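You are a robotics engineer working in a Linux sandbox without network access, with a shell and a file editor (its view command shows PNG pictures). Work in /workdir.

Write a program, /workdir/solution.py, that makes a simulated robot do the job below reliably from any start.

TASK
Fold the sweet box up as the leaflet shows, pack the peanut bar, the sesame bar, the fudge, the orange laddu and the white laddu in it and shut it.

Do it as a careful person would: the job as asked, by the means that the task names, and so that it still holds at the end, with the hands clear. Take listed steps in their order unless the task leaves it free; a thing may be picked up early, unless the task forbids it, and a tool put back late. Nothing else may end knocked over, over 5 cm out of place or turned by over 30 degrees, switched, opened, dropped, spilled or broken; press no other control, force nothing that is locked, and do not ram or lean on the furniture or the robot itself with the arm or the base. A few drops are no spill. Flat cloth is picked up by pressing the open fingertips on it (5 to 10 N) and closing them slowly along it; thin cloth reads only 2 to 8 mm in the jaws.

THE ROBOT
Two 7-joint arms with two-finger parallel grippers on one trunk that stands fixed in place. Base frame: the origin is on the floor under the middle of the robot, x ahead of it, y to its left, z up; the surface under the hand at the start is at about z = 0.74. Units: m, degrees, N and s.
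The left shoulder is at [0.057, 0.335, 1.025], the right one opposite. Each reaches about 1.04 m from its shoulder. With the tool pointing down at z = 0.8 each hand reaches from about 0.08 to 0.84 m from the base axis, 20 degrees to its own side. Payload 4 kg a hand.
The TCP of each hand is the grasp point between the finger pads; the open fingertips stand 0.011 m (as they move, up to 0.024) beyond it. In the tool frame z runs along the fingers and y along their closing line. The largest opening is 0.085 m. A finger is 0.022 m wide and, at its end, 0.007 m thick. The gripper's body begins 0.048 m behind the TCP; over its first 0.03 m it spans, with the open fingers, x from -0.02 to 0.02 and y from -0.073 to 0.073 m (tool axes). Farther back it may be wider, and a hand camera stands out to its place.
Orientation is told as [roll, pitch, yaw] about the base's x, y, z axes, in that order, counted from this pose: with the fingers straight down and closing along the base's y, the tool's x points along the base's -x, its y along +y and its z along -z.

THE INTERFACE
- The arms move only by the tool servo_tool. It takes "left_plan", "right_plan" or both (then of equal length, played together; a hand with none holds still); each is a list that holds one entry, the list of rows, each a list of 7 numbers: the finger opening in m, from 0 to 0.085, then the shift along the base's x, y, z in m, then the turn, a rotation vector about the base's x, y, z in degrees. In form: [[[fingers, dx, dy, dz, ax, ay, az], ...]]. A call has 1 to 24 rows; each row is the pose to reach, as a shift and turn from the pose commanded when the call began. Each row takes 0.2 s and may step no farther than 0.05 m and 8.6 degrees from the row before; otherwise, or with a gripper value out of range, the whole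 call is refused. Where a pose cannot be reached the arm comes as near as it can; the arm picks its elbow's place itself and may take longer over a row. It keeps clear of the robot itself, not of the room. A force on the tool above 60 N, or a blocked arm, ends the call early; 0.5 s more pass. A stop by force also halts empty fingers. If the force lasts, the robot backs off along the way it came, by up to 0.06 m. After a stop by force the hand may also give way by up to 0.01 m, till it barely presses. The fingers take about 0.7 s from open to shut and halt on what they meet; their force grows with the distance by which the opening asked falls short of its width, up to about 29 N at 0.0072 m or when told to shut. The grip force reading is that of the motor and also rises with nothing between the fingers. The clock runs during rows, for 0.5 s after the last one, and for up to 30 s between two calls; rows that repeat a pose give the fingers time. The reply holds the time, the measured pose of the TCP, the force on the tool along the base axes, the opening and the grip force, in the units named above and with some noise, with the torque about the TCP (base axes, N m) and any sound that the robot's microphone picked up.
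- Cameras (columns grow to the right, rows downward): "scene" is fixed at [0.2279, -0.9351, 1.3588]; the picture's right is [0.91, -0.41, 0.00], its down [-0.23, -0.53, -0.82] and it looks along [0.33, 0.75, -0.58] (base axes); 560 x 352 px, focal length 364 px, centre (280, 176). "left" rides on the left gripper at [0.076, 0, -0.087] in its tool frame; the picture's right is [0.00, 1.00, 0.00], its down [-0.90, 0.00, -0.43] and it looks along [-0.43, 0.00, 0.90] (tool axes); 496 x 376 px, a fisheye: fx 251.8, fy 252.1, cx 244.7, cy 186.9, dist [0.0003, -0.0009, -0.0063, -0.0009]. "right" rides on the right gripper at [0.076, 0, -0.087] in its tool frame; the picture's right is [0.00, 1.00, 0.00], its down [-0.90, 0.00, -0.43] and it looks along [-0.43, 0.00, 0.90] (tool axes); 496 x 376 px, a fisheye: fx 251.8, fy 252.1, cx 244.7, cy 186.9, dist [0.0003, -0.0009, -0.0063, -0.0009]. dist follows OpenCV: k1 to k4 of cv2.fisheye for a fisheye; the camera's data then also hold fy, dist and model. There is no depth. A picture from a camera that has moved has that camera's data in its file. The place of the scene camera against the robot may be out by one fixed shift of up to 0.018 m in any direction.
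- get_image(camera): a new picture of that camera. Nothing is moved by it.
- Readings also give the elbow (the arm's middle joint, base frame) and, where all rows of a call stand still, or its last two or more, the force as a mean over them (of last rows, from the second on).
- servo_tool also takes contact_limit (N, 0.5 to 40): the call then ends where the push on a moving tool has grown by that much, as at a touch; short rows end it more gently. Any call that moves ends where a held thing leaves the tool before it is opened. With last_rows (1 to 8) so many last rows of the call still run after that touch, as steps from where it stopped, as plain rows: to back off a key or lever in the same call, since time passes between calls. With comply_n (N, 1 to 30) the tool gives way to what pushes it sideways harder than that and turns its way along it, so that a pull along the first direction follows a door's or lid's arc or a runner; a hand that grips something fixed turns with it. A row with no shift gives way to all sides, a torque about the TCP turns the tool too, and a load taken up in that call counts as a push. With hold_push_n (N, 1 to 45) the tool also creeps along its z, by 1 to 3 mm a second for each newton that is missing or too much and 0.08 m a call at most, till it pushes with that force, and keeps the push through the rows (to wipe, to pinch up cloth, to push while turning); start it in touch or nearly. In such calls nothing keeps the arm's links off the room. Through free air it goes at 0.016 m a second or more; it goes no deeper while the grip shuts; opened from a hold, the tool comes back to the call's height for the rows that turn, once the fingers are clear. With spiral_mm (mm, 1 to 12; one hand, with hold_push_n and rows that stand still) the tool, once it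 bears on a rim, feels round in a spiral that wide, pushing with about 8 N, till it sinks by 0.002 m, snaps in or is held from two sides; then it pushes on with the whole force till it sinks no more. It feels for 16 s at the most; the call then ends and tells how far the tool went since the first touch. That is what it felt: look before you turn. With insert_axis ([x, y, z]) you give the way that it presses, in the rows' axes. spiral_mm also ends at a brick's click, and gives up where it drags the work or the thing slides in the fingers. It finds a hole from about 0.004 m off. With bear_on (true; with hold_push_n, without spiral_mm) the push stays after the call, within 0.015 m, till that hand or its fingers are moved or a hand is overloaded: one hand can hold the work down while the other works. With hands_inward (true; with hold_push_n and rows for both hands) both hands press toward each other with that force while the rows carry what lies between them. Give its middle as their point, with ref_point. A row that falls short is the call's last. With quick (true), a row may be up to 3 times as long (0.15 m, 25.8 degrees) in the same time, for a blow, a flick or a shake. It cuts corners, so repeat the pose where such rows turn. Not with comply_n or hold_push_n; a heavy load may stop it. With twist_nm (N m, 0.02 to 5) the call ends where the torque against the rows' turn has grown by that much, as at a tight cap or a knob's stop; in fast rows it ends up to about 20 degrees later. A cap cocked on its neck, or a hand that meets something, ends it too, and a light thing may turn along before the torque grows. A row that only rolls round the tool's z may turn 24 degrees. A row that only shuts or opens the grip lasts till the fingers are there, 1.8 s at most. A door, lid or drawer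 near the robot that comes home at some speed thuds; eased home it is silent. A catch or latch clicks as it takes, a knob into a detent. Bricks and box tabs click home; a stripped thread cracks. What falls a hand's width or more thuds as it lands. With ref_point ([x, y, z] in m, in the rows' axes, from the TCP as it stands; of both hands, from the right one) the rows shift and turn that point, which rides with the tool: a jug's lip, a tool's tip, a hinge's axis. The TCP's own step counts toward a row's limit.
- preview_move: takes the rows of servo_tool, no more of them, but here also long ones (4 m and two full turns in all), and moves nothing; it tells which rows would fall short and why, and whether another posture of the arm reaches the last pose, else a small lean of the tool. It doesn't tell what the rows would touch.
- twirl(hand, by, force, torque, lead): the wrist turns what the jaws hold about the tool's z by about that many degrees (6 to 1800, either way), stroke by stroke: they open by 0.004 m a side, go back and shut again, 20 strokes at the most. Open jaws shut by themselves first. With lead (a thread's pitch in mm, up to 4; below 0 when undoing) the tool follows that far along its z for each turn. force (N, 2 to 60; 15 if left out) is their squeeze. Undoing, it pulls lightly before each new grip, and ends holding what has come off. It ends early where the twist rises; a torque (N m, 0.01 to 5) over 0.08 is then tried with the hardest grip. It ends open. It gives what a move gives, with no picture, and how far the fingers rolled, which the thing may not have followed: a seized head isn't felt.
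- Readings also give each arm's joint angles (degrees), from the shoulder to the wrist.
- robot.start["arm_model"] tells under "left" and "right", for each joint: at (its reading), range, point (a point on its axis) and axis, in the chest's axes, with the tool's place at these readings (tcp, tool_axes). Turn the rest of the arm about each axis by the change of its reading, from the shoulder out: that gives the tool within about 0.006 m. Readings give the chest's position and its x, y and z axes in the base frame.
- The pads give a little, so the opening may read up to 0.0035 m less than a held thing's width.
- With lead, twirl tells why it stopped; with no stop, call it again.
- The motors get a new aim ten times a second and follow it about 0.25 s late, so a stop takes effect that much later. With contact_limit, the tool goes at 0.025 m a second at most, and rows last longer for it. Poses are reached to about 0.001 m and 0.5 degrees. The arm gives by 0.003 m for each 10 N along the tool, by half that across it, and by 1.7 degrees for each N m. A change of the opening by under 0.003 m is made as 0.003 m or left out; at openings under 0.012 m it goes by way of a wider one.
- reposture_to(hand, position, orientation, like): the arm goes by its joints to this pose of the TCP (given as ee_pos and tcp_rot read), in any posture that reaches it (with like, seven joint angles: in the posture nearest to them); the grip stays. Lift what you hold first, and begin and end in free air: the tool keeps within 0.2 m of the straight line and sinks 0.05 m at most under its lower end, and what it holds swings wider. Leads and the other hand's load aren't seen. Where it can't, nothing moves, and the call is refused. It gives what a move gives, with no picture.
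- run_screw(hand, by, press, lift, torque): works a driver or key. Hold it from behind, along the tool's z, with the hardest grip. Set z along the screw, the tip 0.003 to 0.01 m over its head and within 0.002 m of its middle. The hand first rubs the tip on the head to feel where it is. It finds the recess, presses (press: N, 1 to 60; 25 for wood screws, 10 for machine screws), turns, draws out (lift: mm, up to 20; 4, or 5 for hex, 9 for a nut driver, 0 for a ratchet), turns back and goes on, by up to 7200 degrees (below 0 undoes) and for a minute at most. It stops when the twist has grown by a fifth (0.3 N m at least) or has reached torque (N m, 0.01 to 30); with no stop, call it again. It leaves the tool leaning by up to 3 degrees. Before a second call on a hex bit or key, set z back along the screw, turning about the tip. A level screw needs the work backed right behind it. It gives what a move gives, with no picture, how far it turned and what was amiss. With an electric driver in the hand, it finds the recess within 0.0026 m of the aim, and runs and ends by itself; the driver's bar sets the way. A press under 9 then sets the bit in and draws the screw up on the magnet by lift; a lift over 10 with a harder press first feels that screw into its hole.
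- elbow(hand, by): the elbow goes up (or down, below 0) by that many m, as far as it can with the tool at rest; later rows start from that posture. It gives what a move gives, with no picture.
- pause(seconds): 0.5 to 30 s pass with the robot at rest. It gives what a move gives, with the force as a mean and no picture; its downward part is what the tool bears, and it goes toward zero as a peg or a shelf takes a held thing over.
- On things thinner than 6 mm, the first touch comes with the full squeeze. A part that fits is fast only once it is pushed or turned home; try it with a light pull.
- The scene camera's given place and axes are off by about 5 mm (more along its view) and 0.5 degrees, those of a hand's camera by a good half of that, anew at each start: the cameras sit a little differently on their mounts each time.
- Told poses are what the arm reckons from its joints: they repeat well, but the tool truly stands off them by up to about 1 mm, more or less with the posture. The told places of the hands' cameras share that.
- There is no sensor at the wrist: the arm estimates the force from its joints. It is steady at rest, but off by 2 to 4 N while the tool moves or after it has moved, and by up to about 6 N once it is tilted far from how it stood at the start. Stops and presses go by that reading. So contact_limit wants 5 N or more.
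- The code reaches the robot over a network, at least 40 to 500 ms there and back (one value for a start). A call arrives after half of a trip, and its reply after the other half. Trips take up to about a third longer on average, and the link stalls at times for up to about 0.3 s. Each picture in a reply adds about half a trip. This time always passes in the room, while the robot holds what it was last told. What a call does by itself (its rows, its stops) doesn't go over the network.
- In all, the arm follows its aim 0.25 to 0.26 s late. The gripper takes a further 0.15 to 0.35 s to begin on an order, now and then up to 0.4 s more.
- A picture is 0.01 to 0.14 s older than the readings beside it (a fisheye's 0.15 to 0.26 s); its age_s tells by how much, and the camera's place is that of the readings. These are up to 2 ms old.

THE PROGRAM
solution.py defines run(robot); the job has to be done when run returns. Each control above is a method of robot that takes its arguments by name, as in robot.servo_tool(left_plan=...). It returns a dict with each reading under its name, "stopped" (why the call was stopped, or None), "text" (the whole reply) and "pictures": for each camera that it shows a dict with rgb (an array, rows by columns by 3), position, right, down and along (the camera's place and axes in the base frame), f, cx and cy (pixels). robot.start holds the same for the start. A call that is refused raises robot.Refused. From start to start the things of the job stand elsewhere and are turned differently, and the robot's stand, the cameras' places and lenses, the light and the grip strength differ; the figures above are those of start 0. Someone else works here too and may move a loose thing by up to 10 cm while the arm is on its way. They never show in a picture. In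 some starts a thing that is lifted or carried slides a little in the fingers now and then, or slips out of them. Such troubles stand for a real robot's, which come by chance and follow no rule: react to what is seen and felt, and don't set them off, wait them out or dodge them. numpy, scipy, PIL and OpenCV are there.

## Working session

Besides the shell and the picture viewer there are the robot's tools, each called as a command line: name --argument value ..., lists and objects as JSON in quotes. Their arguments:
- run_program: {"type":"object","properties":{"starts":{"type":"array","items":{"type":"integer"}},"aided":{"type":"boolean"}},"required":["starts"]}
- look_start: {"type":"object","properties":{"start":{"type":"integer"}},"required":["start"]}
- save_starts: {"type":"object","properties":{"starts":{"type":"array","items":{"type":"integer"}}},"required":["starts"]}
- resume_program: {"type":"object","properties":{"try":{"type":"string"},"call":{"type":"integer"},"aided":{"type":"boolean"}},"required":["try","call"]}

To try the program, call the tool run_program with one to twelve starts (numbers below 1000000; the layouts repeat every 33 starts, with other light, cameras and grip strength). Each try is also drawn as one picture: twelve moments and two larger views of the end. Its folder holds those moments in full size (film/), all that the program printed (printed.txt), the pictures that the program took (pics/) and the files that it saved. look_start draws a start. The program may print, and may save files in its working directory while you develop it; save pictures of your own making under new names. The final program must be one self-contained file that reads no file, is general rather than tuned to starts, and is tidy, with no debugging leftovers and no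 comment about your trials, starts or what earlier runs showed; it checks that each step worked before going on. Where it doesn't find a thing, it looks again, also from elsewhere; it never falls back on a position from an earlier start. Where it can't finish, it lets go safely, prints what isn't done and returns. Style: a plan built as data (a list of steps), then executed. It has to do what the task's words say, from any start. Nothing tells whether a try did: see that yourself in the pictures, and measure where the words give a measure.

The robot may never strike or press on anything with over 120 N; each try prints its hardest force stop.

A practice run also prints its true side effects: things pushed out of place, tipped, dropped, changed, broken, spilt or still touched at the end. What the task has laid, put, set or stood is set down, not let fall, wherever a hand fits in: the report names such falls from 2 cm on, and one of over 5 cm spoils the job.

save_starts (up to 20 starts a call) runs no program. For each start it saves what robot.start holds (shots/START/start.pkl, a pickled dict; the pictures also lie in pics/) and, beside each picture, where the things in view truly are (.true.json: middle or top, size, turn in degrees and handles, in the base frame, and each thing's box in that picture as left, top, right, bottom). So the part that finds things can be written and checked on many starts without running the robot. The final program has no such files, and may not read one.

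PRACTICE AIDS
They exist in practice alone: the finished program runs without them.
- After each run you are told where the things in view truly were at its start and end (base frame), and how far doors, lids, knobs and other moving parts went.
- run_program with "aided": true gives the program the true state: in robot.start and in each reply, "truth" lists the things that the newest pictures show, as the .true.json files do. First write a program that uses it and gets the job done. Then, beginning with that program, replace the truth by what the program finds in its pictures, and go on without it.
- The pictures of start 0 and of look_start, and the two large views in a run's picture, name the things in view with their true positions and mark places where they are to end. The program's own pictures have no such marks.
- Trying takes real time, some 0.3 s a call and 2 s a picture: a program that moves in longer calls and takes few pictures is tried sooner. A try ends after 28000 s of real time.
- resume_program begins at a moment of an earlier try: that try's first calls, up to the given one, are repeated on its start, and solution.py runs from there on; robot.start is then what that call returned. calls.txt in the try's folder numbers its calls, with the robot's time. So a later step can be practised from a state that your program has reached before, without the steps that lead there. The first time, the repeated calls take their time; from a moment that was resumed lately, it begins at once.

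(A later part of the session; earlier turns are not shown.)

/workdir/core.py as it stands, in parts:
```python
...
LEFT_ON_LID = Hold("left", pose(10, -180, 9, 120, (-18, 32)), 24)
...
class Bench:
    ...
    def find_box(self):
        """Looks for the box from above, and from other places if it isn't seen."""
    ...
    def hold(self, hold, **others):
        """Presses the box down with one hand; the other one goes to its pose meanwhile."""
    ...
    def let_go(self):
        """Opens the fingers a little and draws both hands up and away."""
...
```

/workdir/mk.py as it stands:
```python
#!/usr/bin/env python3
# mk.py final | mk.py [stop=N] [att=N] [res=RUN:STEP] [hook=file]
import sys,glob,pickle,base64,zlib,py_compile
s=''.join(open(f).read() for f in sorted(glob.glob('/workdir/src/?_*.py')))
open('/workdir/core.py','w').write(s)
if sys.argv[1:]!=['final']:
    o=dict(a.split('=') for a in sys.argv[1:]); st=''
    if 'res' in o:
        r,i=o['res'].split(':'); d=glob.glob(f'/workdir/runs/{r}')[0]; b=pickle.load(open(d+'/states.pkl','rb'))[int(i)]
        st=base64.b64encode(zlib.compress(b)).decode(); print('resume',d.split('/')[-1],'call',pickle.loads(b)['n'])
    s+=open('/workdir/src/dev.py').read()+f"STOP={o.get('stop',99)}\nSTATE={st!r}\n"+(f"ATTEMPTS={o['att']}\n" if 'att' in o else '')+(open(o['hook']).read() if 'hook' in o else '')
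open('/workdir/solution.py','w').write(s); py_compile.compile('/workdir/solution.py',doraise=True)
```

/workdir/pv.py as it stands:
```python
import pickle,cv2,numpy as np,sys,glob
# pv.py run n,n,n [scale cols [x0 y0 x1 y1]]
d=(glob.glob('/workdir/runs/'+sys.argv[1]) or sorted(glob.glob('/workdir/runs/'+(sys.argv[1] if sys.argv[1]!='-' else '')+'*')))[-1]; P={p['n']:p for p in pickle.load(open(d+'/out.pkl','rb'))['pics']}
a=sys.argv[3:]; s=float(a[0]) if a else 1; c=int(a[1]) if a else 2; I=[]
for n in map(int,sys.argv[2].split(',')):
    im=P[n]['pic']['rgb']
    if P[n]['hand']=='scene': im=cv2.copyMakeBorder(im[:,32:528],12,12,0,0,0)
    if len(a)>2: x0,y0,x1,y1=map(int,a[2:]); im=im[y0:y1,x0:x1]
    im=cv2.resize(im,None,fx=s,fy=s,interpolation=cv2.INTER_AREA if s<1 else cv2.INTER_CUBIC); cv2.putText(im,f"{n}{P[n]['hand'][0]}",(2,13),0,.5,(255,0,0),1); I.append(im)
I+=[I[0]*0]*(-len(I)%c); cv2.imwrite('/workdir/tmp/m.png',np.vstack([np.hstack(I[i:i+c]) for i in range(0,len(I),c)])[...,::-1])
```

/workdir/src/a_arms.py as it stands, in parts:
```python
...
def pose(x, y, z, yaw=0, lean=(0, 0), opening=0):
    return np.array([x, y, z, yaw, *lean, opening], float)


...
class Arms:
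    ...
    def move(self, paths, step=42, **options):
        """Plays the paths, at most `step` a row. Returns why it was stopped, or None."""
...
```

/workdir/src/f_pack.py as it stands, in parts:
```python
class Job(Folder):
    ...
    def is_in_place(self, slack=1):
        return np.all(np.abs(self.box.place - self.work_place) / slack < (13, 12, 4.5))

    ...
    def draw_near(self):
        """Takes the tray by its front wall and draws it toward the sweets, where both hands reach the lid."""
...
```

run_program --starts '[0,2,25,28]' --aided true

```text
start 0: the program ran to its end; ended at 472 s after 299 calls; force stops 0; side effects: none; picture: runs/062_start0/film.png
truly, at the start (base frame, m): sweet box middle [0.576, -0.261, 0.741], turned -168.0 degrees; peanut bar middle [0.748, 0.195, 0.75], turned -121.0 degrees; sweet box inside top [0.576, -0.262, 0.743], turned -168.0 degrees; sesame bar middle [0.549, 0.277, 0.75], turned 161.0 degrees; fudge middle [0.521, 0.137, 0.751], turned 123.0 degrees; orange laddu middle [0.523, 0.026, 0.756], turned -5.0 degrees; white laddu middle [0.687, 0.113, 0.756], turned 163.0 degrees; sweet box front wall middle [0.551, -0.141, 0.741], turned to -0.0 degrees (shut 90.0, open 0.0); sweet box right front ear middle [0.437, -0.165, 0.741], turned to -0.0 degrees (shut 90.0, open 0.0); sweet box wall top middle [0.545, -0.113, 0.741], turned to -0.0 degrees (shut 90.0, open 0.0); sweet box right side middle [0.461, -0.285, 0.741], turned to 0.0 degrees (shut 90.0, open 0.0); sweet box inner wall middle [0.539, -0.085, 0.741], turned to 0.0 degrees (shut 90.0, open 0.0); sweet box left front ear middle [0.666, -0.117, 0.741], turned to -0.0 degrees (shut 90.0, open 0.0); sweet box left side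 middle [0.691, -0.237, 0.741], turned to 0.0 degrees (shut 90.0, open 0.0); sweet box back wall middle [0.601, -0.38, 0.741], turned to -0.0 degrees (shut 90.0, open 0.0); sweet box right back ear middle [0.486, -0.404, 0.741], turned to 0.0 degrees (shut 90.0, open 0.0)
truly, at the end (base frame, m): sweet box middle [0.468, -0.201, 0.741], turned 180.0 degrees; peanut bar middle [0.499, -0.239, 0.753], turned 180.0 degrees; sweet box inside top [0.468, -0.203, 0.743], turned 180.0 degrees; fudge middle [0.568, 0.074, 0.751], turned 123.0 degrees; white laddu middle [0.687, 0.113, 0.756], turned 163.0 degrees; sweet box right back ear middle [0.404, -0.295, 0.768], turned to 88.5 degrees (shut 90.0, open 0.0); sweet box right side middle [0.376, -0.201, 0.767], turned to 89.0 degrees (shut 90.0, open 0.0); sweet box right lid wing middle [0.377, -0.421, 0.823], turned to 79.8 degrees (shut 90.0, open 0.0); sweet box wall top middle [0.468, -0.108, 0.793], turned to 81.6 degrees (shut 90.0, open 0.0); sweet box left back ear middle [0.531, -0.295, 0.768], turned to 88.4 degrees (shut 90.0, open 0.0); sweet box back wall middle [0.467, -0.321, 0.753], turned to 26.7 degrees (shut 90.0, open 0.0); sweet box left side middle [0.56, -0.201, 0.767], turned to 88.8 degrees (shut 90.0, open 0.0); sweet box inner wall middle [0.468, -0.111, 0.768], turned to 97.5 degrees (shut 90.0, open 0.0); sweet box right front ear middle [0.405, -0.108, 0.768], turned to 89.6 degrees (shut 90.0, open 0.0); sweet box lid middle [0.467, -0.426, 0.804], turned to -1.3 degrees (shut 90.0, open 0.0); sweet box lid flap middle [0.467, -0.516, 0.863], turned to 44.8 degrees (shut 90.0, open 0.0)
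truly, parts that move: sweet box front wall turns from 90 (shut) to 0 (open) degrees: -0 at the start, -4 to 91.6 on the way, 89.5 at the end; sweet box right front ear turns from 90 (shut) to 0 (open) degrees: -0 at the start, -78.9 to 133.9 on the way, 89.6 at the end; sweet box wall top turns from 90 (shut) to 0 (open) degrees: -0 at the start, -0 to 97.3 on the way, 81.6 at the end; sweet box right side turns from 90 (shut) to 0 (open) degrees: 0 at the start, 0 to 161.6 on the way, 89 at the end; sweet box inner wall turns from 90 (shut) to 0 (open) degrees: 0 at the start, 0 to 109.4 on the way, 97.5 at the end; sweet box left front ear turns from 90 (shut) to 0 (open) degrees: -0 at the start, -76.6 to 133 on the way, 89.6 at the end; sweet box left side turns from 90 (shut) to 0 (open) degrees: 0 at the start, 0 to 160.8 on the way, 88.8 at the end; sweet box back wall turns from 90 (shut) to 0 (open) degrees: -0 at the start, -2.1 to 26.7 on the way, 26.7 at the end

start 2: the program ran to its end; ended at 467 s after 235 calls; force stops 1, the hardest at 60 N; side effects: none; picture: runs/062_start2/film.png
truly, at the start (base frame, m): sweet box middle [0.699, 0.042, 0.741], turned 146.0 degrees; peanut bar middle [0.701, 0.398, 0.75], turned 28.0 degrees; sweet box inside top [0.698, 0.04, 0.743], turned 146.0 degrees; sesame bar middle [0.572, 0.317, 0.75], turned 32.0 degrees; fudge middle [0.706, 0.286, 0.751], turned 118.0 degrees; orange laddu middle [0.493, -0.027, 0.756], turned 18.0 degrees; white laddu middle [0.469, 0.102, 0.756], turned 9.0 degrees; sweet box lid middle [0.565, -0.157, 0.741], turned to 0.0 degrees (shut 90.0, open 0.0); sweet box right lid wing middle [0.475, -0.1, 0.741], turned to 0.0 degrees (shut 90.0, open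 0.0); sweet box lid flap middle [0.502, -0.25, 0.741], turned to 0.0 degrees (shut 90.0, open 0.0); sweet box back wall middle [0.631, -0.06, 0.741], turned to -0.0 degrees (shut 90.0, open 0.0); sweet box right back ear middle [0.534, 0.006, 0.741], turned to 0.0 degrees (shut 90.0, open 0.0); sweet box left lid wing middle [0.652, -0.219, 0.741], turned to 0.0 degrees (shut 90.0, open 0.0); sweet box left back ear middle [0.728, -0.125, 0.741], turned to 0.0 degrees (shut 90.0, open 0.0); sweet box right front ear middle [0.671, 0.209, 0.741], turned to -0.0 degrees (shut 90.0, open 0.0); sweet box right side middle [0.602, 0.107, 0.741], turned to 0.0 degrees (shut 90.0, open 0.0)
truly, at the end (base frame, m): sweet box middle [0.493, -0.192, 0.742], turned -180.0 degrees; peanut bar middle [0.701, 0.398, 0.75], turned 28.0 degrees; sweet box inside top [0.493, -0.193, 0.743], turned -180.0 degrees; sesame bar middle [0.572, 0.317, 0.75], turned 32.0 degrees; fudge middle [0.706, 0.286, 0.751], turned 118.0 degrees; orange laddu middle [0.504, 0.165, 0.756], turned 28.0 degrees; white laddu middle [0.469, 0.102, 0.756], turned 9.0 degrees; sweet box back wall middle [0.493, -0.314, 0.742], turned to -0.0 degrees (shut 90.0, open 0.0); sweet box right back ear middle [0.43, -0.285, 0.768], turned to 89.8 degrees (shut 90.0, open 0.0); sweet box left back ear middle [0.557, -0.285, 0.768], turned to 89.8 degrees (shut 90.0, open 0.0); sweet box left lid wing middle [0.595, -0.434, 0.755], turned to 42.4 degrees (shut 90.0, open 0.0); sweet box lid middle [0.493, -0.431, 0.741], turned to 0.0 degrees (shut 90.0, open 0.0); sweet box right lid wing middle [0.404, -0.434, 0.761], turned to 82.7 degrees (shut 90.0, open 0.0); sweet box right side middle [0.401, -0.192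, 0.767], turned to 88.9 degrees (shut 90.0, open 0.0); sweet box left side middle [0.585, -0.191, 0.767], turned to 88.8 degrees (shut 90.0, open 0.0); sweet box lid flap middle [0.493, -0.543, 0.742], turned to 0.5 degrees (shut 90.0, open 0.0)
truly, parts that move: sweet box lid turns from 90 (shut) to 0 (open) degrees: 0 at the start, -0.5 to 0.2 on the way, 0 at the end; sweet box right lid wing turns from 90 (shut) to 0 (open) degrees: 0 at the start, 0 to 166.2 on the way, 82.7 at the end; sweet box lid flap turns from 90 (shut) to 0 (open) degrees: 0 at the start, 0 to 0.5 on the way, 0.5 at the end; sweet box back wall turns from 90 (shut) to 0 (open) degrees: -0 at the start, -2.5 to 0.3 on the way, -0 at the end; sweet box right back ear turns from 90 (shut) to 0 (open) degrees: 0 at the start, -78.9 to 172 on the way, 89.8 at the end; sweet box left lid wing turns from 90 (shut) to 0 (open) degrees: 0 at the start, 0 to 84.5 on the way, 42.4 at the end; sweet box left back ear turns from 90 (shut) to 0 (open) degrees: 0 at the start, -77.3 to 172 on the way, 89.8 at the end; sweet box right front ear turns from 90 (shut) to 0 (open) degrees: -0 at the start, -78.9 to 132.4 on the way, 89.6 at the end

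start 25: the program ran to its end; ended at 179 s after 119 calls; force stops 0; side effects: none; picture: runs/062_start25/film.png
truly, at the start (base frame, m): sweet box middle [0.649, -0.227, 0.741], turned -180.0 degrees; peanut bar middle [0.791, 0.273, 0.75], turned 2.0 degrees; sweet box inside top [0.649, -0.228, 0.743], turned -180.0 degrees; sesame bar middle [0.796, 0.085, 0.75], turned 179.0 degrees; fudge middle [0.968, 0.068, 0.751], turned -98.0 degrees; orange laddu middle [0.728, 0.105, 0.756], turned -65.0 degrees; white laddu middle [0.714, 0.24, 0.756], turned 57.0 degrees; sweet box right front ear middle [0.531, -0.105, 0.741], turned to -0.0 degrees (shut 90.0, open 0.0); sweet box right side middle [0.532, -0.227, 0.741], turned to 0.0 degrees (shut 90.0, open 0.0); sweet box front wall middle [0.648, -0.104, 0.741], turned to -0.0 degrees (shut 90.0, open 0.0); sweet box wall top middle [0.648, -0.075, 0.741], turned to -0.0 degrees (shut 90.0, open 0.0); sweet box inner wall middle [0.648, -0.047, 0.741], turned to 0.0 degrees (shut 90.0, open 0.0); sweet box right back ear middle [0.533, -0.349, 0.741], turned to 0.0 degrees (shut 90.0, open 0.0)
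truly, at the end (base frame, m): sweet box middle [0.582, -0.183, 0.741], turned 180.0 degrees; peanut bar middle [0.791, 0.273, 0.75], turned 2.0 degrees; sweet box inside top [0.582, -0.185, 0.743], turned 180.0 degrees; sesame bar middle [0.796, 0.085, 0.75], turned 179.0 degrees; fudge middle [0.968, 0.068, 0.751], turned -98.0 degrees; orange laddu middle [0.728, 0.105, 0.756], turned -65.0 degrees; white laddu middle [0.714, 0.24, 0.756], turned 57.0 degrees; sweet box left side middle [0.677, -0.183, 0.767], turned to 82.0 degrees (shut 90.0, open 0.0); sweet box inner wall middle [0.582, -0.011, 0.764], turned to 0.1 degrees (shut 90.0, open 0.0); sweet box left back ear middle [0.692, -0.3, 0.765], turned to -33.3 degrees (shut 90.0, open 0.0); sweet box left front ear middle [0.65, -0.078, 0.771], turned to 66.2 degrees (shut 90.0, open 0.0); sweet box wall top middle [0.582, -0.033, 0.745], turned to 40.1 degrees (shut 90.0, open 0.0); sweet box front wall middle [0.582, -0.061, 0.742], turned to 1.7 degrees (shut 90.0, open 0.0); sweet box right front ear middle [0.509, -0.078, 0.773], turned to 66.2 degrees (shut 90.0, open 0.0); sweet box back wall middle [0.582, -0.305, 0.742], turned to 0.0 degrees (shut 90.0, open 0.0); sweet box right side middle [0.483, -0.183, 0.766], turned to 74.9 degrees (shut 90.0, open 0.0)
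truly, parts that move: sweet box right front ear turns from 90 (shut) to 0 (open) degrees: -0 at the start, -78.7 to 132.4 on the way, 66.2 at the end; sweet box right side turns from 90 (shut) to 0 (open) degrees: 0 at the start, 0 to 161.3 on the way, 74.9 at the end; sweet box front wall turns from 90 (shut) to 0 (open) degrees: -0 at the start, -7.1 to 40.1 on the way, 1.7 at the end; sweet box wall top turns from 90 (shut) to 0 (open) degrees: -0 at the start, -0 to 75.3 on the way, 40.1 at the end; sweet box inner wall turns from 90 (shut) to 0 (open) degrees: 0 at the start, -0.6 to 7.4 on the way, 0.1 at the end; sweet box right back ear turns from 90 (shut) to 0 (open) degrees: 0 at the start, -78.6 to 0 on the way, -37.7 at the end; sweet box lid turns from 90 (shut) to 0 (open) degrees: 0 at the start, 0 to 0 on the way, 0 at the end; sweet box back wall turns from 90 (shut) to 0 (open) degrees: -0 at the start, -2.8 to 0.3 on the way, 0 at the end

start 28: the program ran to its end; ended at 265 s after 151 calls; force stops 0; side effects: none; picture: runs/062_start28/film.png
truly, at the start (base frame, m): sweet box middle [0.578, -0.043, 0.741], turned -175.0 degrees; peanut bar middle [0.718, 0.148, 0.75], turned 42.0 degrees; sweet box inside top [0.578, -0.045, 0.743], turned -175.0 degrees; sesame bar middle [0.894, 0.159, 0.75], turned -14.0 degrees; fudge middle [0.773, 0.291, 0.751], turned 177.0 degrees; orange laddu middle [0.611, 0.351, 0.756], turned -93.0 degrees; white laddu middle [0.564, 0.218, 0.756], turned 1.0 degrees; sweet box right side middle [0.462, -0.054, 0.741], turned to 0.0 degrees (shut 90.0, open 0.0); sweet box right back ear middle [0.473, -0.176, 0.741], turned to 0.0 degrees (shut 90.0, open 0.0); sweet box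 back wall middle [0.59, -0.165, 0.741], turned to -0.0 degrees (shut 90.0, open 0.0); sweet box right front ear middle [0.45, 0.068, 0.741], turned to -0.0 degrees (shut 90.0, open 0.0); sweet box right lid wing middle [0.495, -0.295, 0.741], turned to 0.0 degrees (shut 90.0, open 0.0); sweet box lid middle [0.601, -0.281, 0.741], turned to 0.0 degrees (shut 90.0, open 0.0); sweet box front wall middle [0.567, 0.078, 0.741], turned to -0.0 degrees (shut 90.0, open 0.0); sweet box wall top middle [0.564, 0.107, 0.741], turned to -0.0 degrees (shut 90.0, open 0.0); sweet box left side middle [0.695, -0.032, 0.741], turned to 0.0 degrees (shut 90.0, open 0.0)
truly, at the end (base frame, m): sweet box middle [0.53, -0.2, 0.742], turned 180.0 degrees; sweet box inside top [0.53, -0.202, 0.743], turned 180.0 degrees; orange laddu middle [0.611, 0.351, 0.756], turned -93.0 degrees; white laddu middle [0.564, 0.218, 0.756], turned 1.0 degrees; sweet box inner wall middle [0.531, -0.058, 0.795], turned to 2.8 degrees (shut 90.0, open 0.0); sweet box wall top middle [0.531, -0.058, 0.767], turned to 63.7 degrees (shut 90.0, open 0.0); sweet box front wall middle [0.531, -0.081, 0.753], turned to 25.4 degrees (shut 90.0, open 0.0); sweet box left front ear middle [0.599, -0.097, 0.77], turned to 69.2 degrees (shut 90.0, open 0.0); sweet box right front ear middle [0.465, -0.098, 0.77], turned to 72.8 degrees (shut 90.0, open 0.0); sweet box back wall middle [0.529, -0.323, 0.741], turned to -0.0 degrees (shut 90.0, open 0.0); sweet box left back ear middle [0.641, -0.317, 0.765], turned to -35.8 degrees (shut 90.0, open 0.0); sweet box left side middle [0.625, -0.201, 0.767], turned to 82.4 degrees (shut 90.0, open 0.0); sweet box right side middle [0.436, -0.2, 0.767], turned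 to 84.3 degrees (shut 90.0, open 0.0); sweet box right back ear middle [0.418, -0.315, 0.765], turned to -38.2 degrees (shut 90.0, open 0.0); sweet box lid middle [0.529, -0.44, 0.741], turned to 0.0 degrees (shut 90.0, open 0.0); sweet box left lid wing middle [0.636, -0.444, 0.742], turned to 0.1 degrees (shut 90.0, open 0.0)
truly, parts that move: sweet box right side turns from 90 (shut) to 0 (open) degrees: 0 at the start, 0 to 161.6 on the way, 84.3 at the end; sweet box right back ear turns from 90 (shut) to 0 (open) degrees: 0 at the start, -78.9 to 0 on the way, -38.2 at the end; sweet box back wall turns from 90 (shut) to 0 (open) degrees: -0 at the start, -2.2 to 0.2 on the way, -0 at the end; sweet box right front ear turns from 90 (shut) to 0 (open) degrees: -0 at the start, -78.9 to 132.9 on the way, 72.8 at the end; sweet box right lid wing turns from 90 (shut) to 0 (open) degrees: 0 at the start, 0 to 0.1 on the way, 0.1 at the end; sweet box lid turns from 90 (shut) to 0 (open) degrees: 0 at the start, 0 to 0 on the way, 0 at the end; sweet box front wall turns from 90 (shut) to 0 (open) degrees: -0 at the start, -6.2 to 48.9 on the way, 25.4 at the end; sweet box wall top turns from 90 (shut) to 0 (open) degrees: -0 at the start, -0 to 110 on the way, 63.7 at the end
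```

```bash
cd /workdir && ./lg 4 -q | cut -c1-150; ./lg 4 9 9 | grep 'roll_over\|^##' | cut -c1-120
```

```text
03/10:47
## 062_start0
[18]!! 260 stopped in row 6 (left hand): the held thing left the tool; the commanded pose is now the measured one
[18]XX 269 pack the sesame bar: the sesame bar hasn't arrived
[18]!G 294 gap -19
[18]!G 295 gap -4
[18]!G 296 gap -22
[18]XX 297 pack the sesame bar: the sesame bar hasn't arrived
[18]!G 299 gap -12
[18]XX FAILED
## 062_start2
[0]!! reposture [-28.1, 34.3, -65.4, 84.8, 31.2, 81.0, 141.9] None
[3]!! 37 stopped in row 7 (right hand): the force on the tool passed its limit at 60 N (the readings are from after the stop); the commanded pose is n
[3]XX 37 lay the blank straight: a move was stopped: stopped in row 7 (right hand): the force on the tool passed its limit at 60 N (the readings are f
[9]!! 144 stopped in row 10 (left hand): the held thing left the tool; the commanded pose is now the measured one
[14]XX 216 crease the far wing: the box isn't where it was
[14]XX 233 crease the far wing: the box isn't held down
[14]XX FAILED
## 062_start25
[0]!J 3 right -26 54 -33 67 29 66 173
[8]XX 101 fold the front wall up: the box isn't where it was
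[8]XX 117 fold the front wall up: the front wall stays flat
[8]XX FAILED
## 062_start28
[0]!! reposture [-27.9, 34.3, -65.1, 84.6, 31.0, 81.2, 141.5] None
[8]XX 100 fold the front wall up: the box isn't where it was
[9]!! 127 stopped in row 7 (left hand): the held thing left the tool; the commanded pose is now the measured one
[9]XX 131 roll the inner wall in: the inner wall didn't reach its slots
[9]XX 149 roll the inner wall in: the inner wall didn't reach its slots
[9]XX FAILED
## 062_start0
120 roll_over:6 L0,130,77 fr(-1 -1 25) *fw76 *wt18 *iw6 *nfe85 *ffe87
121 roll_over:8 L0,86,50 w63.5 g3 fl(-1 0 6) fr(-1 1 25) *fw92 *wt56 *iw19 *ns81 *nfe106 *ffe101
122 roll_over:9 L0,87,28 w18.4 g4 fl(0 -2 8) fr(0 1 25) *wt97 *iw61 *ns90 *nfe90 *fs90 *ffe90
## 062_start2
142 roll_over:6 L1,131,76 fr(1 0 21) *fw73 *wt25 *iw6 *nfe84 *ffe86
143 roll_over:8 L1,87,50 w62.8 g2 fl(-2 1 6) fr(1 1 21) *fw92 *wt58 *iw19 *ns82 *nfe105 *ffe103
144 roll_over:9 L0,87,23 w20.0 g5 fr(-1 -1 3) *fw89 *wt96 *iw64 *ns90 *nfe90 *fs90 *ffe90
145 roll_over:9 L0,87,23 w20.4 g6 R1,-63,5 fr(1 1 23)
## 062_start25
## 062_start28
124 roll_over:6 L-1,129,77 fl(0 3 0) fr(0 0 25) *fw24 *wt43
125 roll_over:8 L0,89,50 w66.5 g2 fl(-1 3 7) fr(0 0 25) *fw36 *wt104 *iw9 *nfe96 *ffe89
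126 roll_over:9 L1,86,32 w33.1 g12 fl(0 1 12) fr(0 0 25) *fw47 *ns85 *nfe104 *fs87 *ffe100
143 roll_over:6 L1,90,64 w63.1 g2 fl(-2 8 8) fr(-2 0 26) *fw33 *wt105 *iw6 *nfe79 *ffe80
144 roll_over:8 L1,90,47 w66.0 g3 fl(-2 3 6) fr(-2 -1 27) *fw45 *nfe95 *ffe97
145 roll_over:9 L3,84,33 w31.9 g12 fl(-1 -2 14) fr(-2 0 26) *fw48 *ns87 *nfe99 *fs87 *ffe100
```

```bash
cd /workdir && cat > fl <<'E'
#!/bin/bash
# fl run step nlines [skip] [-v]
./lg $1 $2 $2 $5 | cut -c1-140 | grep -v '^!J\|^XX\|^!G\|^0./\|^!!' | sed -n '/^==/,$p' | tail -n +$((${4:-0}+1)) | head -$3
E
chmod +x fl; ./fl 062_start25 8 9; ./fl 062_start28 8 9;  ./fl 062_start0 8 9; ./fl 060_start25 8 9; ./fl 062_start2 3 5 0 -v; grep '^3[567] ' runs/062_start2/joints.txt; ./fl 062_start2 14 26 6 | grep -v prise
```

```text
== 8 fold the front wall up (call 89, t 124)
V93 196 0.73 at [ 561.1 -183.7 -10.2] err [ 0.1 0.7 -0.3] nfe=80/66 fs=87/81 fbe=5/-33
94 prise:16 R92,10,25 w2.9 g26 *fs87
95 prise:20 L50,192,83 R89,10,54 w2.9 g26 fr(-3 -1 1) *fs82
96 prise:21 L51,174,13 w50.8 g1 fl(-3 5 3) fr(-2 -3 1) *fw-4 *iw3 *bw-3 *fs85
97 prise:22 L50,88,88 w50.4 g1 R92,18,25 w3.2 g26 fr(-2 -4 3) *fw40 *wt75 *iw7 *bw0 *ns75 *nfe70 *ffe83 *box0,7,1
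98 prise:23 L50,178,94 R92,10,25 w2.9 g26 *fw16 *wt40 *iw1 *nfe66 *ffe72 *box0,0,0
99 prise:25 L51,178,94 R93,11,85 *fs82 *ffe66 *box0,-1,0
V101 119 0.40 at [ 581.9 -184.2 0. ] err [ 0.1 0.2 -0.1] fw=40/14 ns=81/75 nfe=80/66 fs=87/82 fbe=5/-33
== 8 fold the front wall up (call 88, t 142)
V92 190 0.71 at [ 523.5 -182.4 -3.6] err [ 0.3 0.6 -0.4] nfe=80/67 fs=88/82 fbe=-51/-36
93 prise:16 fl(1 0 3) R93,10,24 w2.9 g24 fr(3 0 0) *fs87
94 prise:20 L50,192,84 R90,11,55 w3.2 g24 fr(3 2 -3) *fs84
95 prise:21 L51,175,13 w49.9 g1 fl(0 5 3) fr(2 -2 -3) *fw-5 *fs87
96 prise:22 L50,85,88 fl(-1 1 3) R93,20,25 w2.9 g25 *fw3 *wt36 *box1,10,0
97 prise:23 L50,178,95 R92,11,24 w2.9 g23 *box0,1,0
98 prise:25 L51,178,94 R93,10,85 *fs83 *box0,0,0
V100 114 0.39 at [ 530.2 -193.1 -0.3] err [ 0.4 -10.9 -0.3] fw=12/3 nfe=80/66 fbe=-50/-36
== 8 fold the front wall up (call 100, t 139)
V104 202 0.70 at [ 476.6 -188.7 -2.1] err [1. 0.9 0. ]
105 prise:16 R95,10,24 w2.9 g24
106 prise:20 L50,192,83 R92,10,54 w2.9 g24 *fs79
107 prise:21 L50,174,13 w50.8 g2 fl(-1 5 2) fr(1 -4 -1) *fw-4 *box1,-5,0
108 prise:22 L50,86,88 R95,19,25 w3.2 g24 *fw78 *wt17 *iw5 *ns74 *nfe86 *fs82 *ffe87 *box0,8,0
109 prise:23 L50,178,94 R94,10,25 w2.9 g24 *fw36 *wt11 *iw1 *nfe67 *ffe75 *box0,-1,0
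110 prise:25 L50,178,95 R93,10,85 *fw32 *box0,0,0
V112 169 0.61 at [ 482.7 -187.6 -0.3] err [ 0.5 0.6 -0.3] fw=39/32 ns=81/74 fs=81/82
== 8 fold the front wall up (call 90, t 127)
91 prise:13 L-21,173,89 R-68,-12,90 *box-2,-1,0
V94 217 0.85 at [ 573.4 -199.4 -4.8] err [-0.6 0.6 -0.2]
95 prise:15 R-95,10,25 w2.9 g26
96 prise:19 L-62,192,84 R-93,10,55 w2.9 g26
97 prise:20 L-62,174,13 w51.6 g2 fl(0 7 3) fr(-3 -5 -1) *fw-5 *box-1,-4,0
98 prise:21 L-63,87,85 fl(0 3 -1) R-95,19,25 w3.2 g26 fr(-3 -1 0) *fw80 *wt10 *iw5 *nfe88 *fs79 *ffe87 *box0,8,0
99 prise:22 L-62,178,95 R-96,10,25 w2.9 g26 *fw36 *wt5 *iw1 *nfe75 *ffe72 *box-1,-1,0
100 prise:24 L-62,178,94 R-95,10,85 *fw33 *box0,0,0
== 3 lay the blank straight (call 31, t 77)
32 lay_straight:3 L0,60,90 R0,-230,90
V34 290 0.75 at [699.6 42.7 -33.9] err [0.6 0.8 0.2]
35 lay_straight:12 L0,60,11 R0,-230,11
36 lay_straight:18 L1,60,3 fl(-3 -2 11) R0,-230,2 fr(-2 -5 14)
35 lay_straight l [13, 78, -40, 25, 39, 83, 73] [733, 92, 11, 78, 0, 0] r [31, 50, 20, 86, -20, 48, -83] [571, -148, 11, -259, 0, 0]
36 lay_straight l [12, 78, -40, 26, 39, 82, 73] [734, 93, 3, 78, 0, 0] r [30, 50, 19, 86, -20, 47, -83] [571, -148, 2, -259, 0, 0]
37 lay_straight l [14, 71, -40, 47, 40, 72, 46] [665, 29, 4, 91, -1, 0] r [20, 46, 15, 94, -17, 41, -63] [559, -237, 3, -247, -1, 0]
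V206 201 0.81 at [ 498.8 -184.2 0.1] err [ 1.6 -0.1 0.2] fwi=21/21
V212 207 0.74 at [ 499.5 -186.5 0.3] err [ 1.1 -0.1 0. ] nwi=77/83
213 fold_up:12 fl(-2 2 19) R93,-258,10
214 fold_up:13 fl(-4 4 20) R69,-257,20 w36.8 g2 fr(4 0 -4) *fwi84
V216 33 0.15 at [ 479.4 -208.2 1.3] err [58.2 -2.2 -9.8] nwi=77/83 fwi=81/50
V216 42 0.19 at [ 464.5 -206. 4. ] err [43.3 -0. -7.1] nwi=77/83 fwi=74/50
218 let_go:5 L17,-134,88 R90,-242,91 *fwi42 *box-43,0,7
V221 81 0.19 at [ 459.7 -201.1 3.9] err [38.7 4.9 -6.8] ns=24 nfe=96/90 nbe=39/90 nwi=63/83 fs=96 ffe=81/90 fbe=96 fwi=67
V221 264 0.62 at [ 428.1 -205. 11.1] err [7.1 1. 0.3] ns=82 nfe=84/90 nbe=90/90 nwi=68/83 ffe=87/90 fbe=90
V224 173 0.53 at [ 427.1 -204. 10.9] err [6.1 2. 0.2] ns=83/89 nfe=84/90 nwi=70/83 fs=97/89
V224 181 0.56 at [ 426.3 -204.3 10.9] err [5.3 1.7 0.2] ns=84/89 nfe=84/90 nwi=72/83 fs=96/89 fwi=60
225 draw_near:6 L2,86,47 w10.0 g10 fr(3 2 0) *box-4,-9,0
226 draw_near:11 L3,86,47 w9.6 g9 *box-4,-7,0
V229 256 0.76 at [ 495.5 -191.1 0.3] err [2.7 0.5 0.2] nfe=84/90 nwi=76/83
```

```bash
cd /workdir && ./fl 062_start2 3 5 5 -v; sed -n 213,217p runs/062_start2/calls.txt | tr '\n' ';'; python3 - <<'E'
import pickle
for r,N in (('062_start2',(212,215,216,217,38)),('060_start2',(194,197,199)),('058_start25',(183,188))):
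  for p in pickle.load(open(f'/workdir/runs/{r}/out.pkl','rb'))['pics']:
    if p['n'] in N: print(r,p['n'],[(t['centre'],t.get('yaw'),t.get('tilt')) for t in p['truth'] if t['name']=='sweet box'])
E
python3 pv.py 062_start2 211,215,216 0.7 3
```

```text
37 lay_straight:19 L-21,-31,4 R39,-311,3 *box-49,-62,9
39 let_go:5 L-22,-31,73 R39,-310,73
40 find_box:6 L-212,16,169 R-3,-294,169
V42 102 0.20 at [677. 39.9 -24.8] err [26.9 59.1 -0.5]
V42 130 0.25 at [671.4 28.3 -24.3] err [21.4 47.6 0. ]
213 424.6 s servo_tool;214 427.1 s servo_tool;215 428.0 s get_image;216 428.7 s get_image;217 430.3 s get_image;062_start2 38 [([0.651, -0.019, 0.741], 156.0, 0)]
062_start2 212 [([0.498, -0.186, 0.742], -180.0, 0)]
062_start2 215 [([0.421, -0.206, 0.741], -169.0, 0)]
062_start2 216 [([0.421, -0.206, 0.741], -169.0, 0)]
062_start2 217 [([0.421, -0.206, 0.741], -169.0, 0)]
060_start2 194 [([0.501, -0.103, 0.742], -180.0, 0)]
060_start2 197 [([0.427, -0.129, 0.742], -154.0, 0)]
060_start2 199 [([0.427, -0.129, 0.742], -154.0, 0)]
058_start25 183 [([0.588, -0.099, 0.742], 178.0, 0)]
058_start25 188 [([0.56, -0.104, 0.742], -172.0, 0)]
```

View /workdir/tmp/m.png

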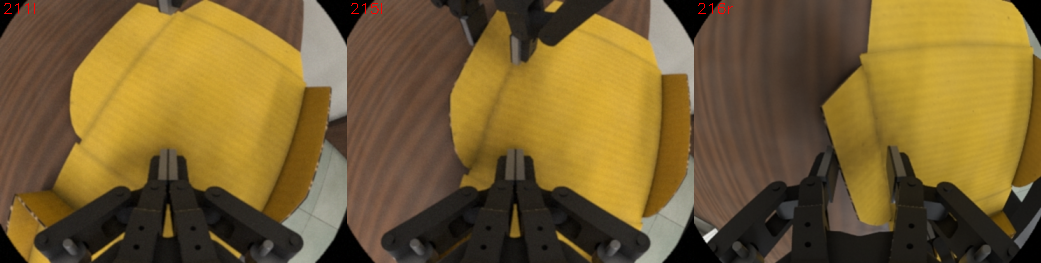

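```bash
cd /workdir && cat > h2.py <<'E'
def HOOK(job,spy):
    self=job
    for rep in range(6):
        self.hold(LEFT_ON_LID, right=pose(100,-270,90,-270))
        for k in range(8):
            self.arms.move({'right':[self.arms.aim['right']]*22})
            tp=spy.tp
            if np.linalg.norm((tp-self.box.place)[:2])>15: spy.p('XX event',rep,k,spy.last['t']); break
        self.let_go(); self.find_box()
        if not self.is_in_place(): self.box.place=spy.tp.copy(); self.draw_near()
E
./mk.py res=062_start2:14 stop=14 hook=h2.py; ./fl 062_start0 18 30
```

```text
resume 062_start2 call 195
== 18 pack the sesame bar (call 251, t 375)
V254 192 0.71 at [ 469.6 -202.2 -0.4] err [ 1.8 -1. -0.3] f=55/45
S256 sesame 0.91 e[0, -1]
A258 0.91 [-1.  1.]
260 close_on:3 L75,479,6 w38.3 g0
261 close_on:3 L76,478,6 w38.3 g0 R-1,-277,230 w44.8 g0
262 close_on:3 L77,478,6 w38.9 g0
263 close_on:3 L76,479,6 w38.9 g0
264 close_on:3 L76,479,5 w38.3 g0
265 close_on:3 L76,479,5 w38.0 g0
A269
V274 345 0.96 at [ 468.4 -200.9 -0.1] err [0.7 0.4 0.2] f=43/45 ffe=72
V277 270 0.80 at [ 468. -200.2 -0.1] err [ 0.3 0.9 -0. ] ffe=72/90
S279
S281 sesame 0.90 e[0, 0] fudge 0.96 e[0, 0] orange 0.88 e[0, 2] white 0.99 e[-2, 1]
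S283 sesame 0.90 e[0, 0] fudge 0.96 e[0, 0] orange 0.88 e[0, 2] white 0.99 e[-2, 1]
S285 sesame 0.86 e[0, -1]
A287 0.88 [-1.  1.]
289 close_on:3 L80,476,5 w39.2 g0
290 close_on:3 L80,476,6 w38.9 g0
291 close_on:3 L80,476,5 w39.2 g0
292 close_on:3 L80,476,5 w38.9 g0
293 close_on:3 L80,476,5 w38.0 g0
A297
```

```bash
cd /workdir && wc -l src/*.py && cat h2.py
```

```text
  234 src/a_arms.py
  324 src/b_box.py
  154 src/c_sweets.py
  155 src/d_paths.py
  104 src/dev.py
  316 src/e_job.py
  384 src/f_pack.py
 1671 total
def HOOK(job,spy):
    self=job
    for rep in range(6):
        self.hold(LEFT_ON_LID, right=pose(100,-270,90,-270))
        for k in range(8):
            self.arms.move({'right':[self.arms.aim['right']]*22})
            tp=spy.tp
            if np.linalg.norm((tp-self.box.place)[:2])>15: spy.p('XX event',rep,k,spy.last['t']); break
        self.let_go(); self.find_box()
        if not self.is_in_place(): self.box.place=spy.tp.copy(); self.draw_near()
```

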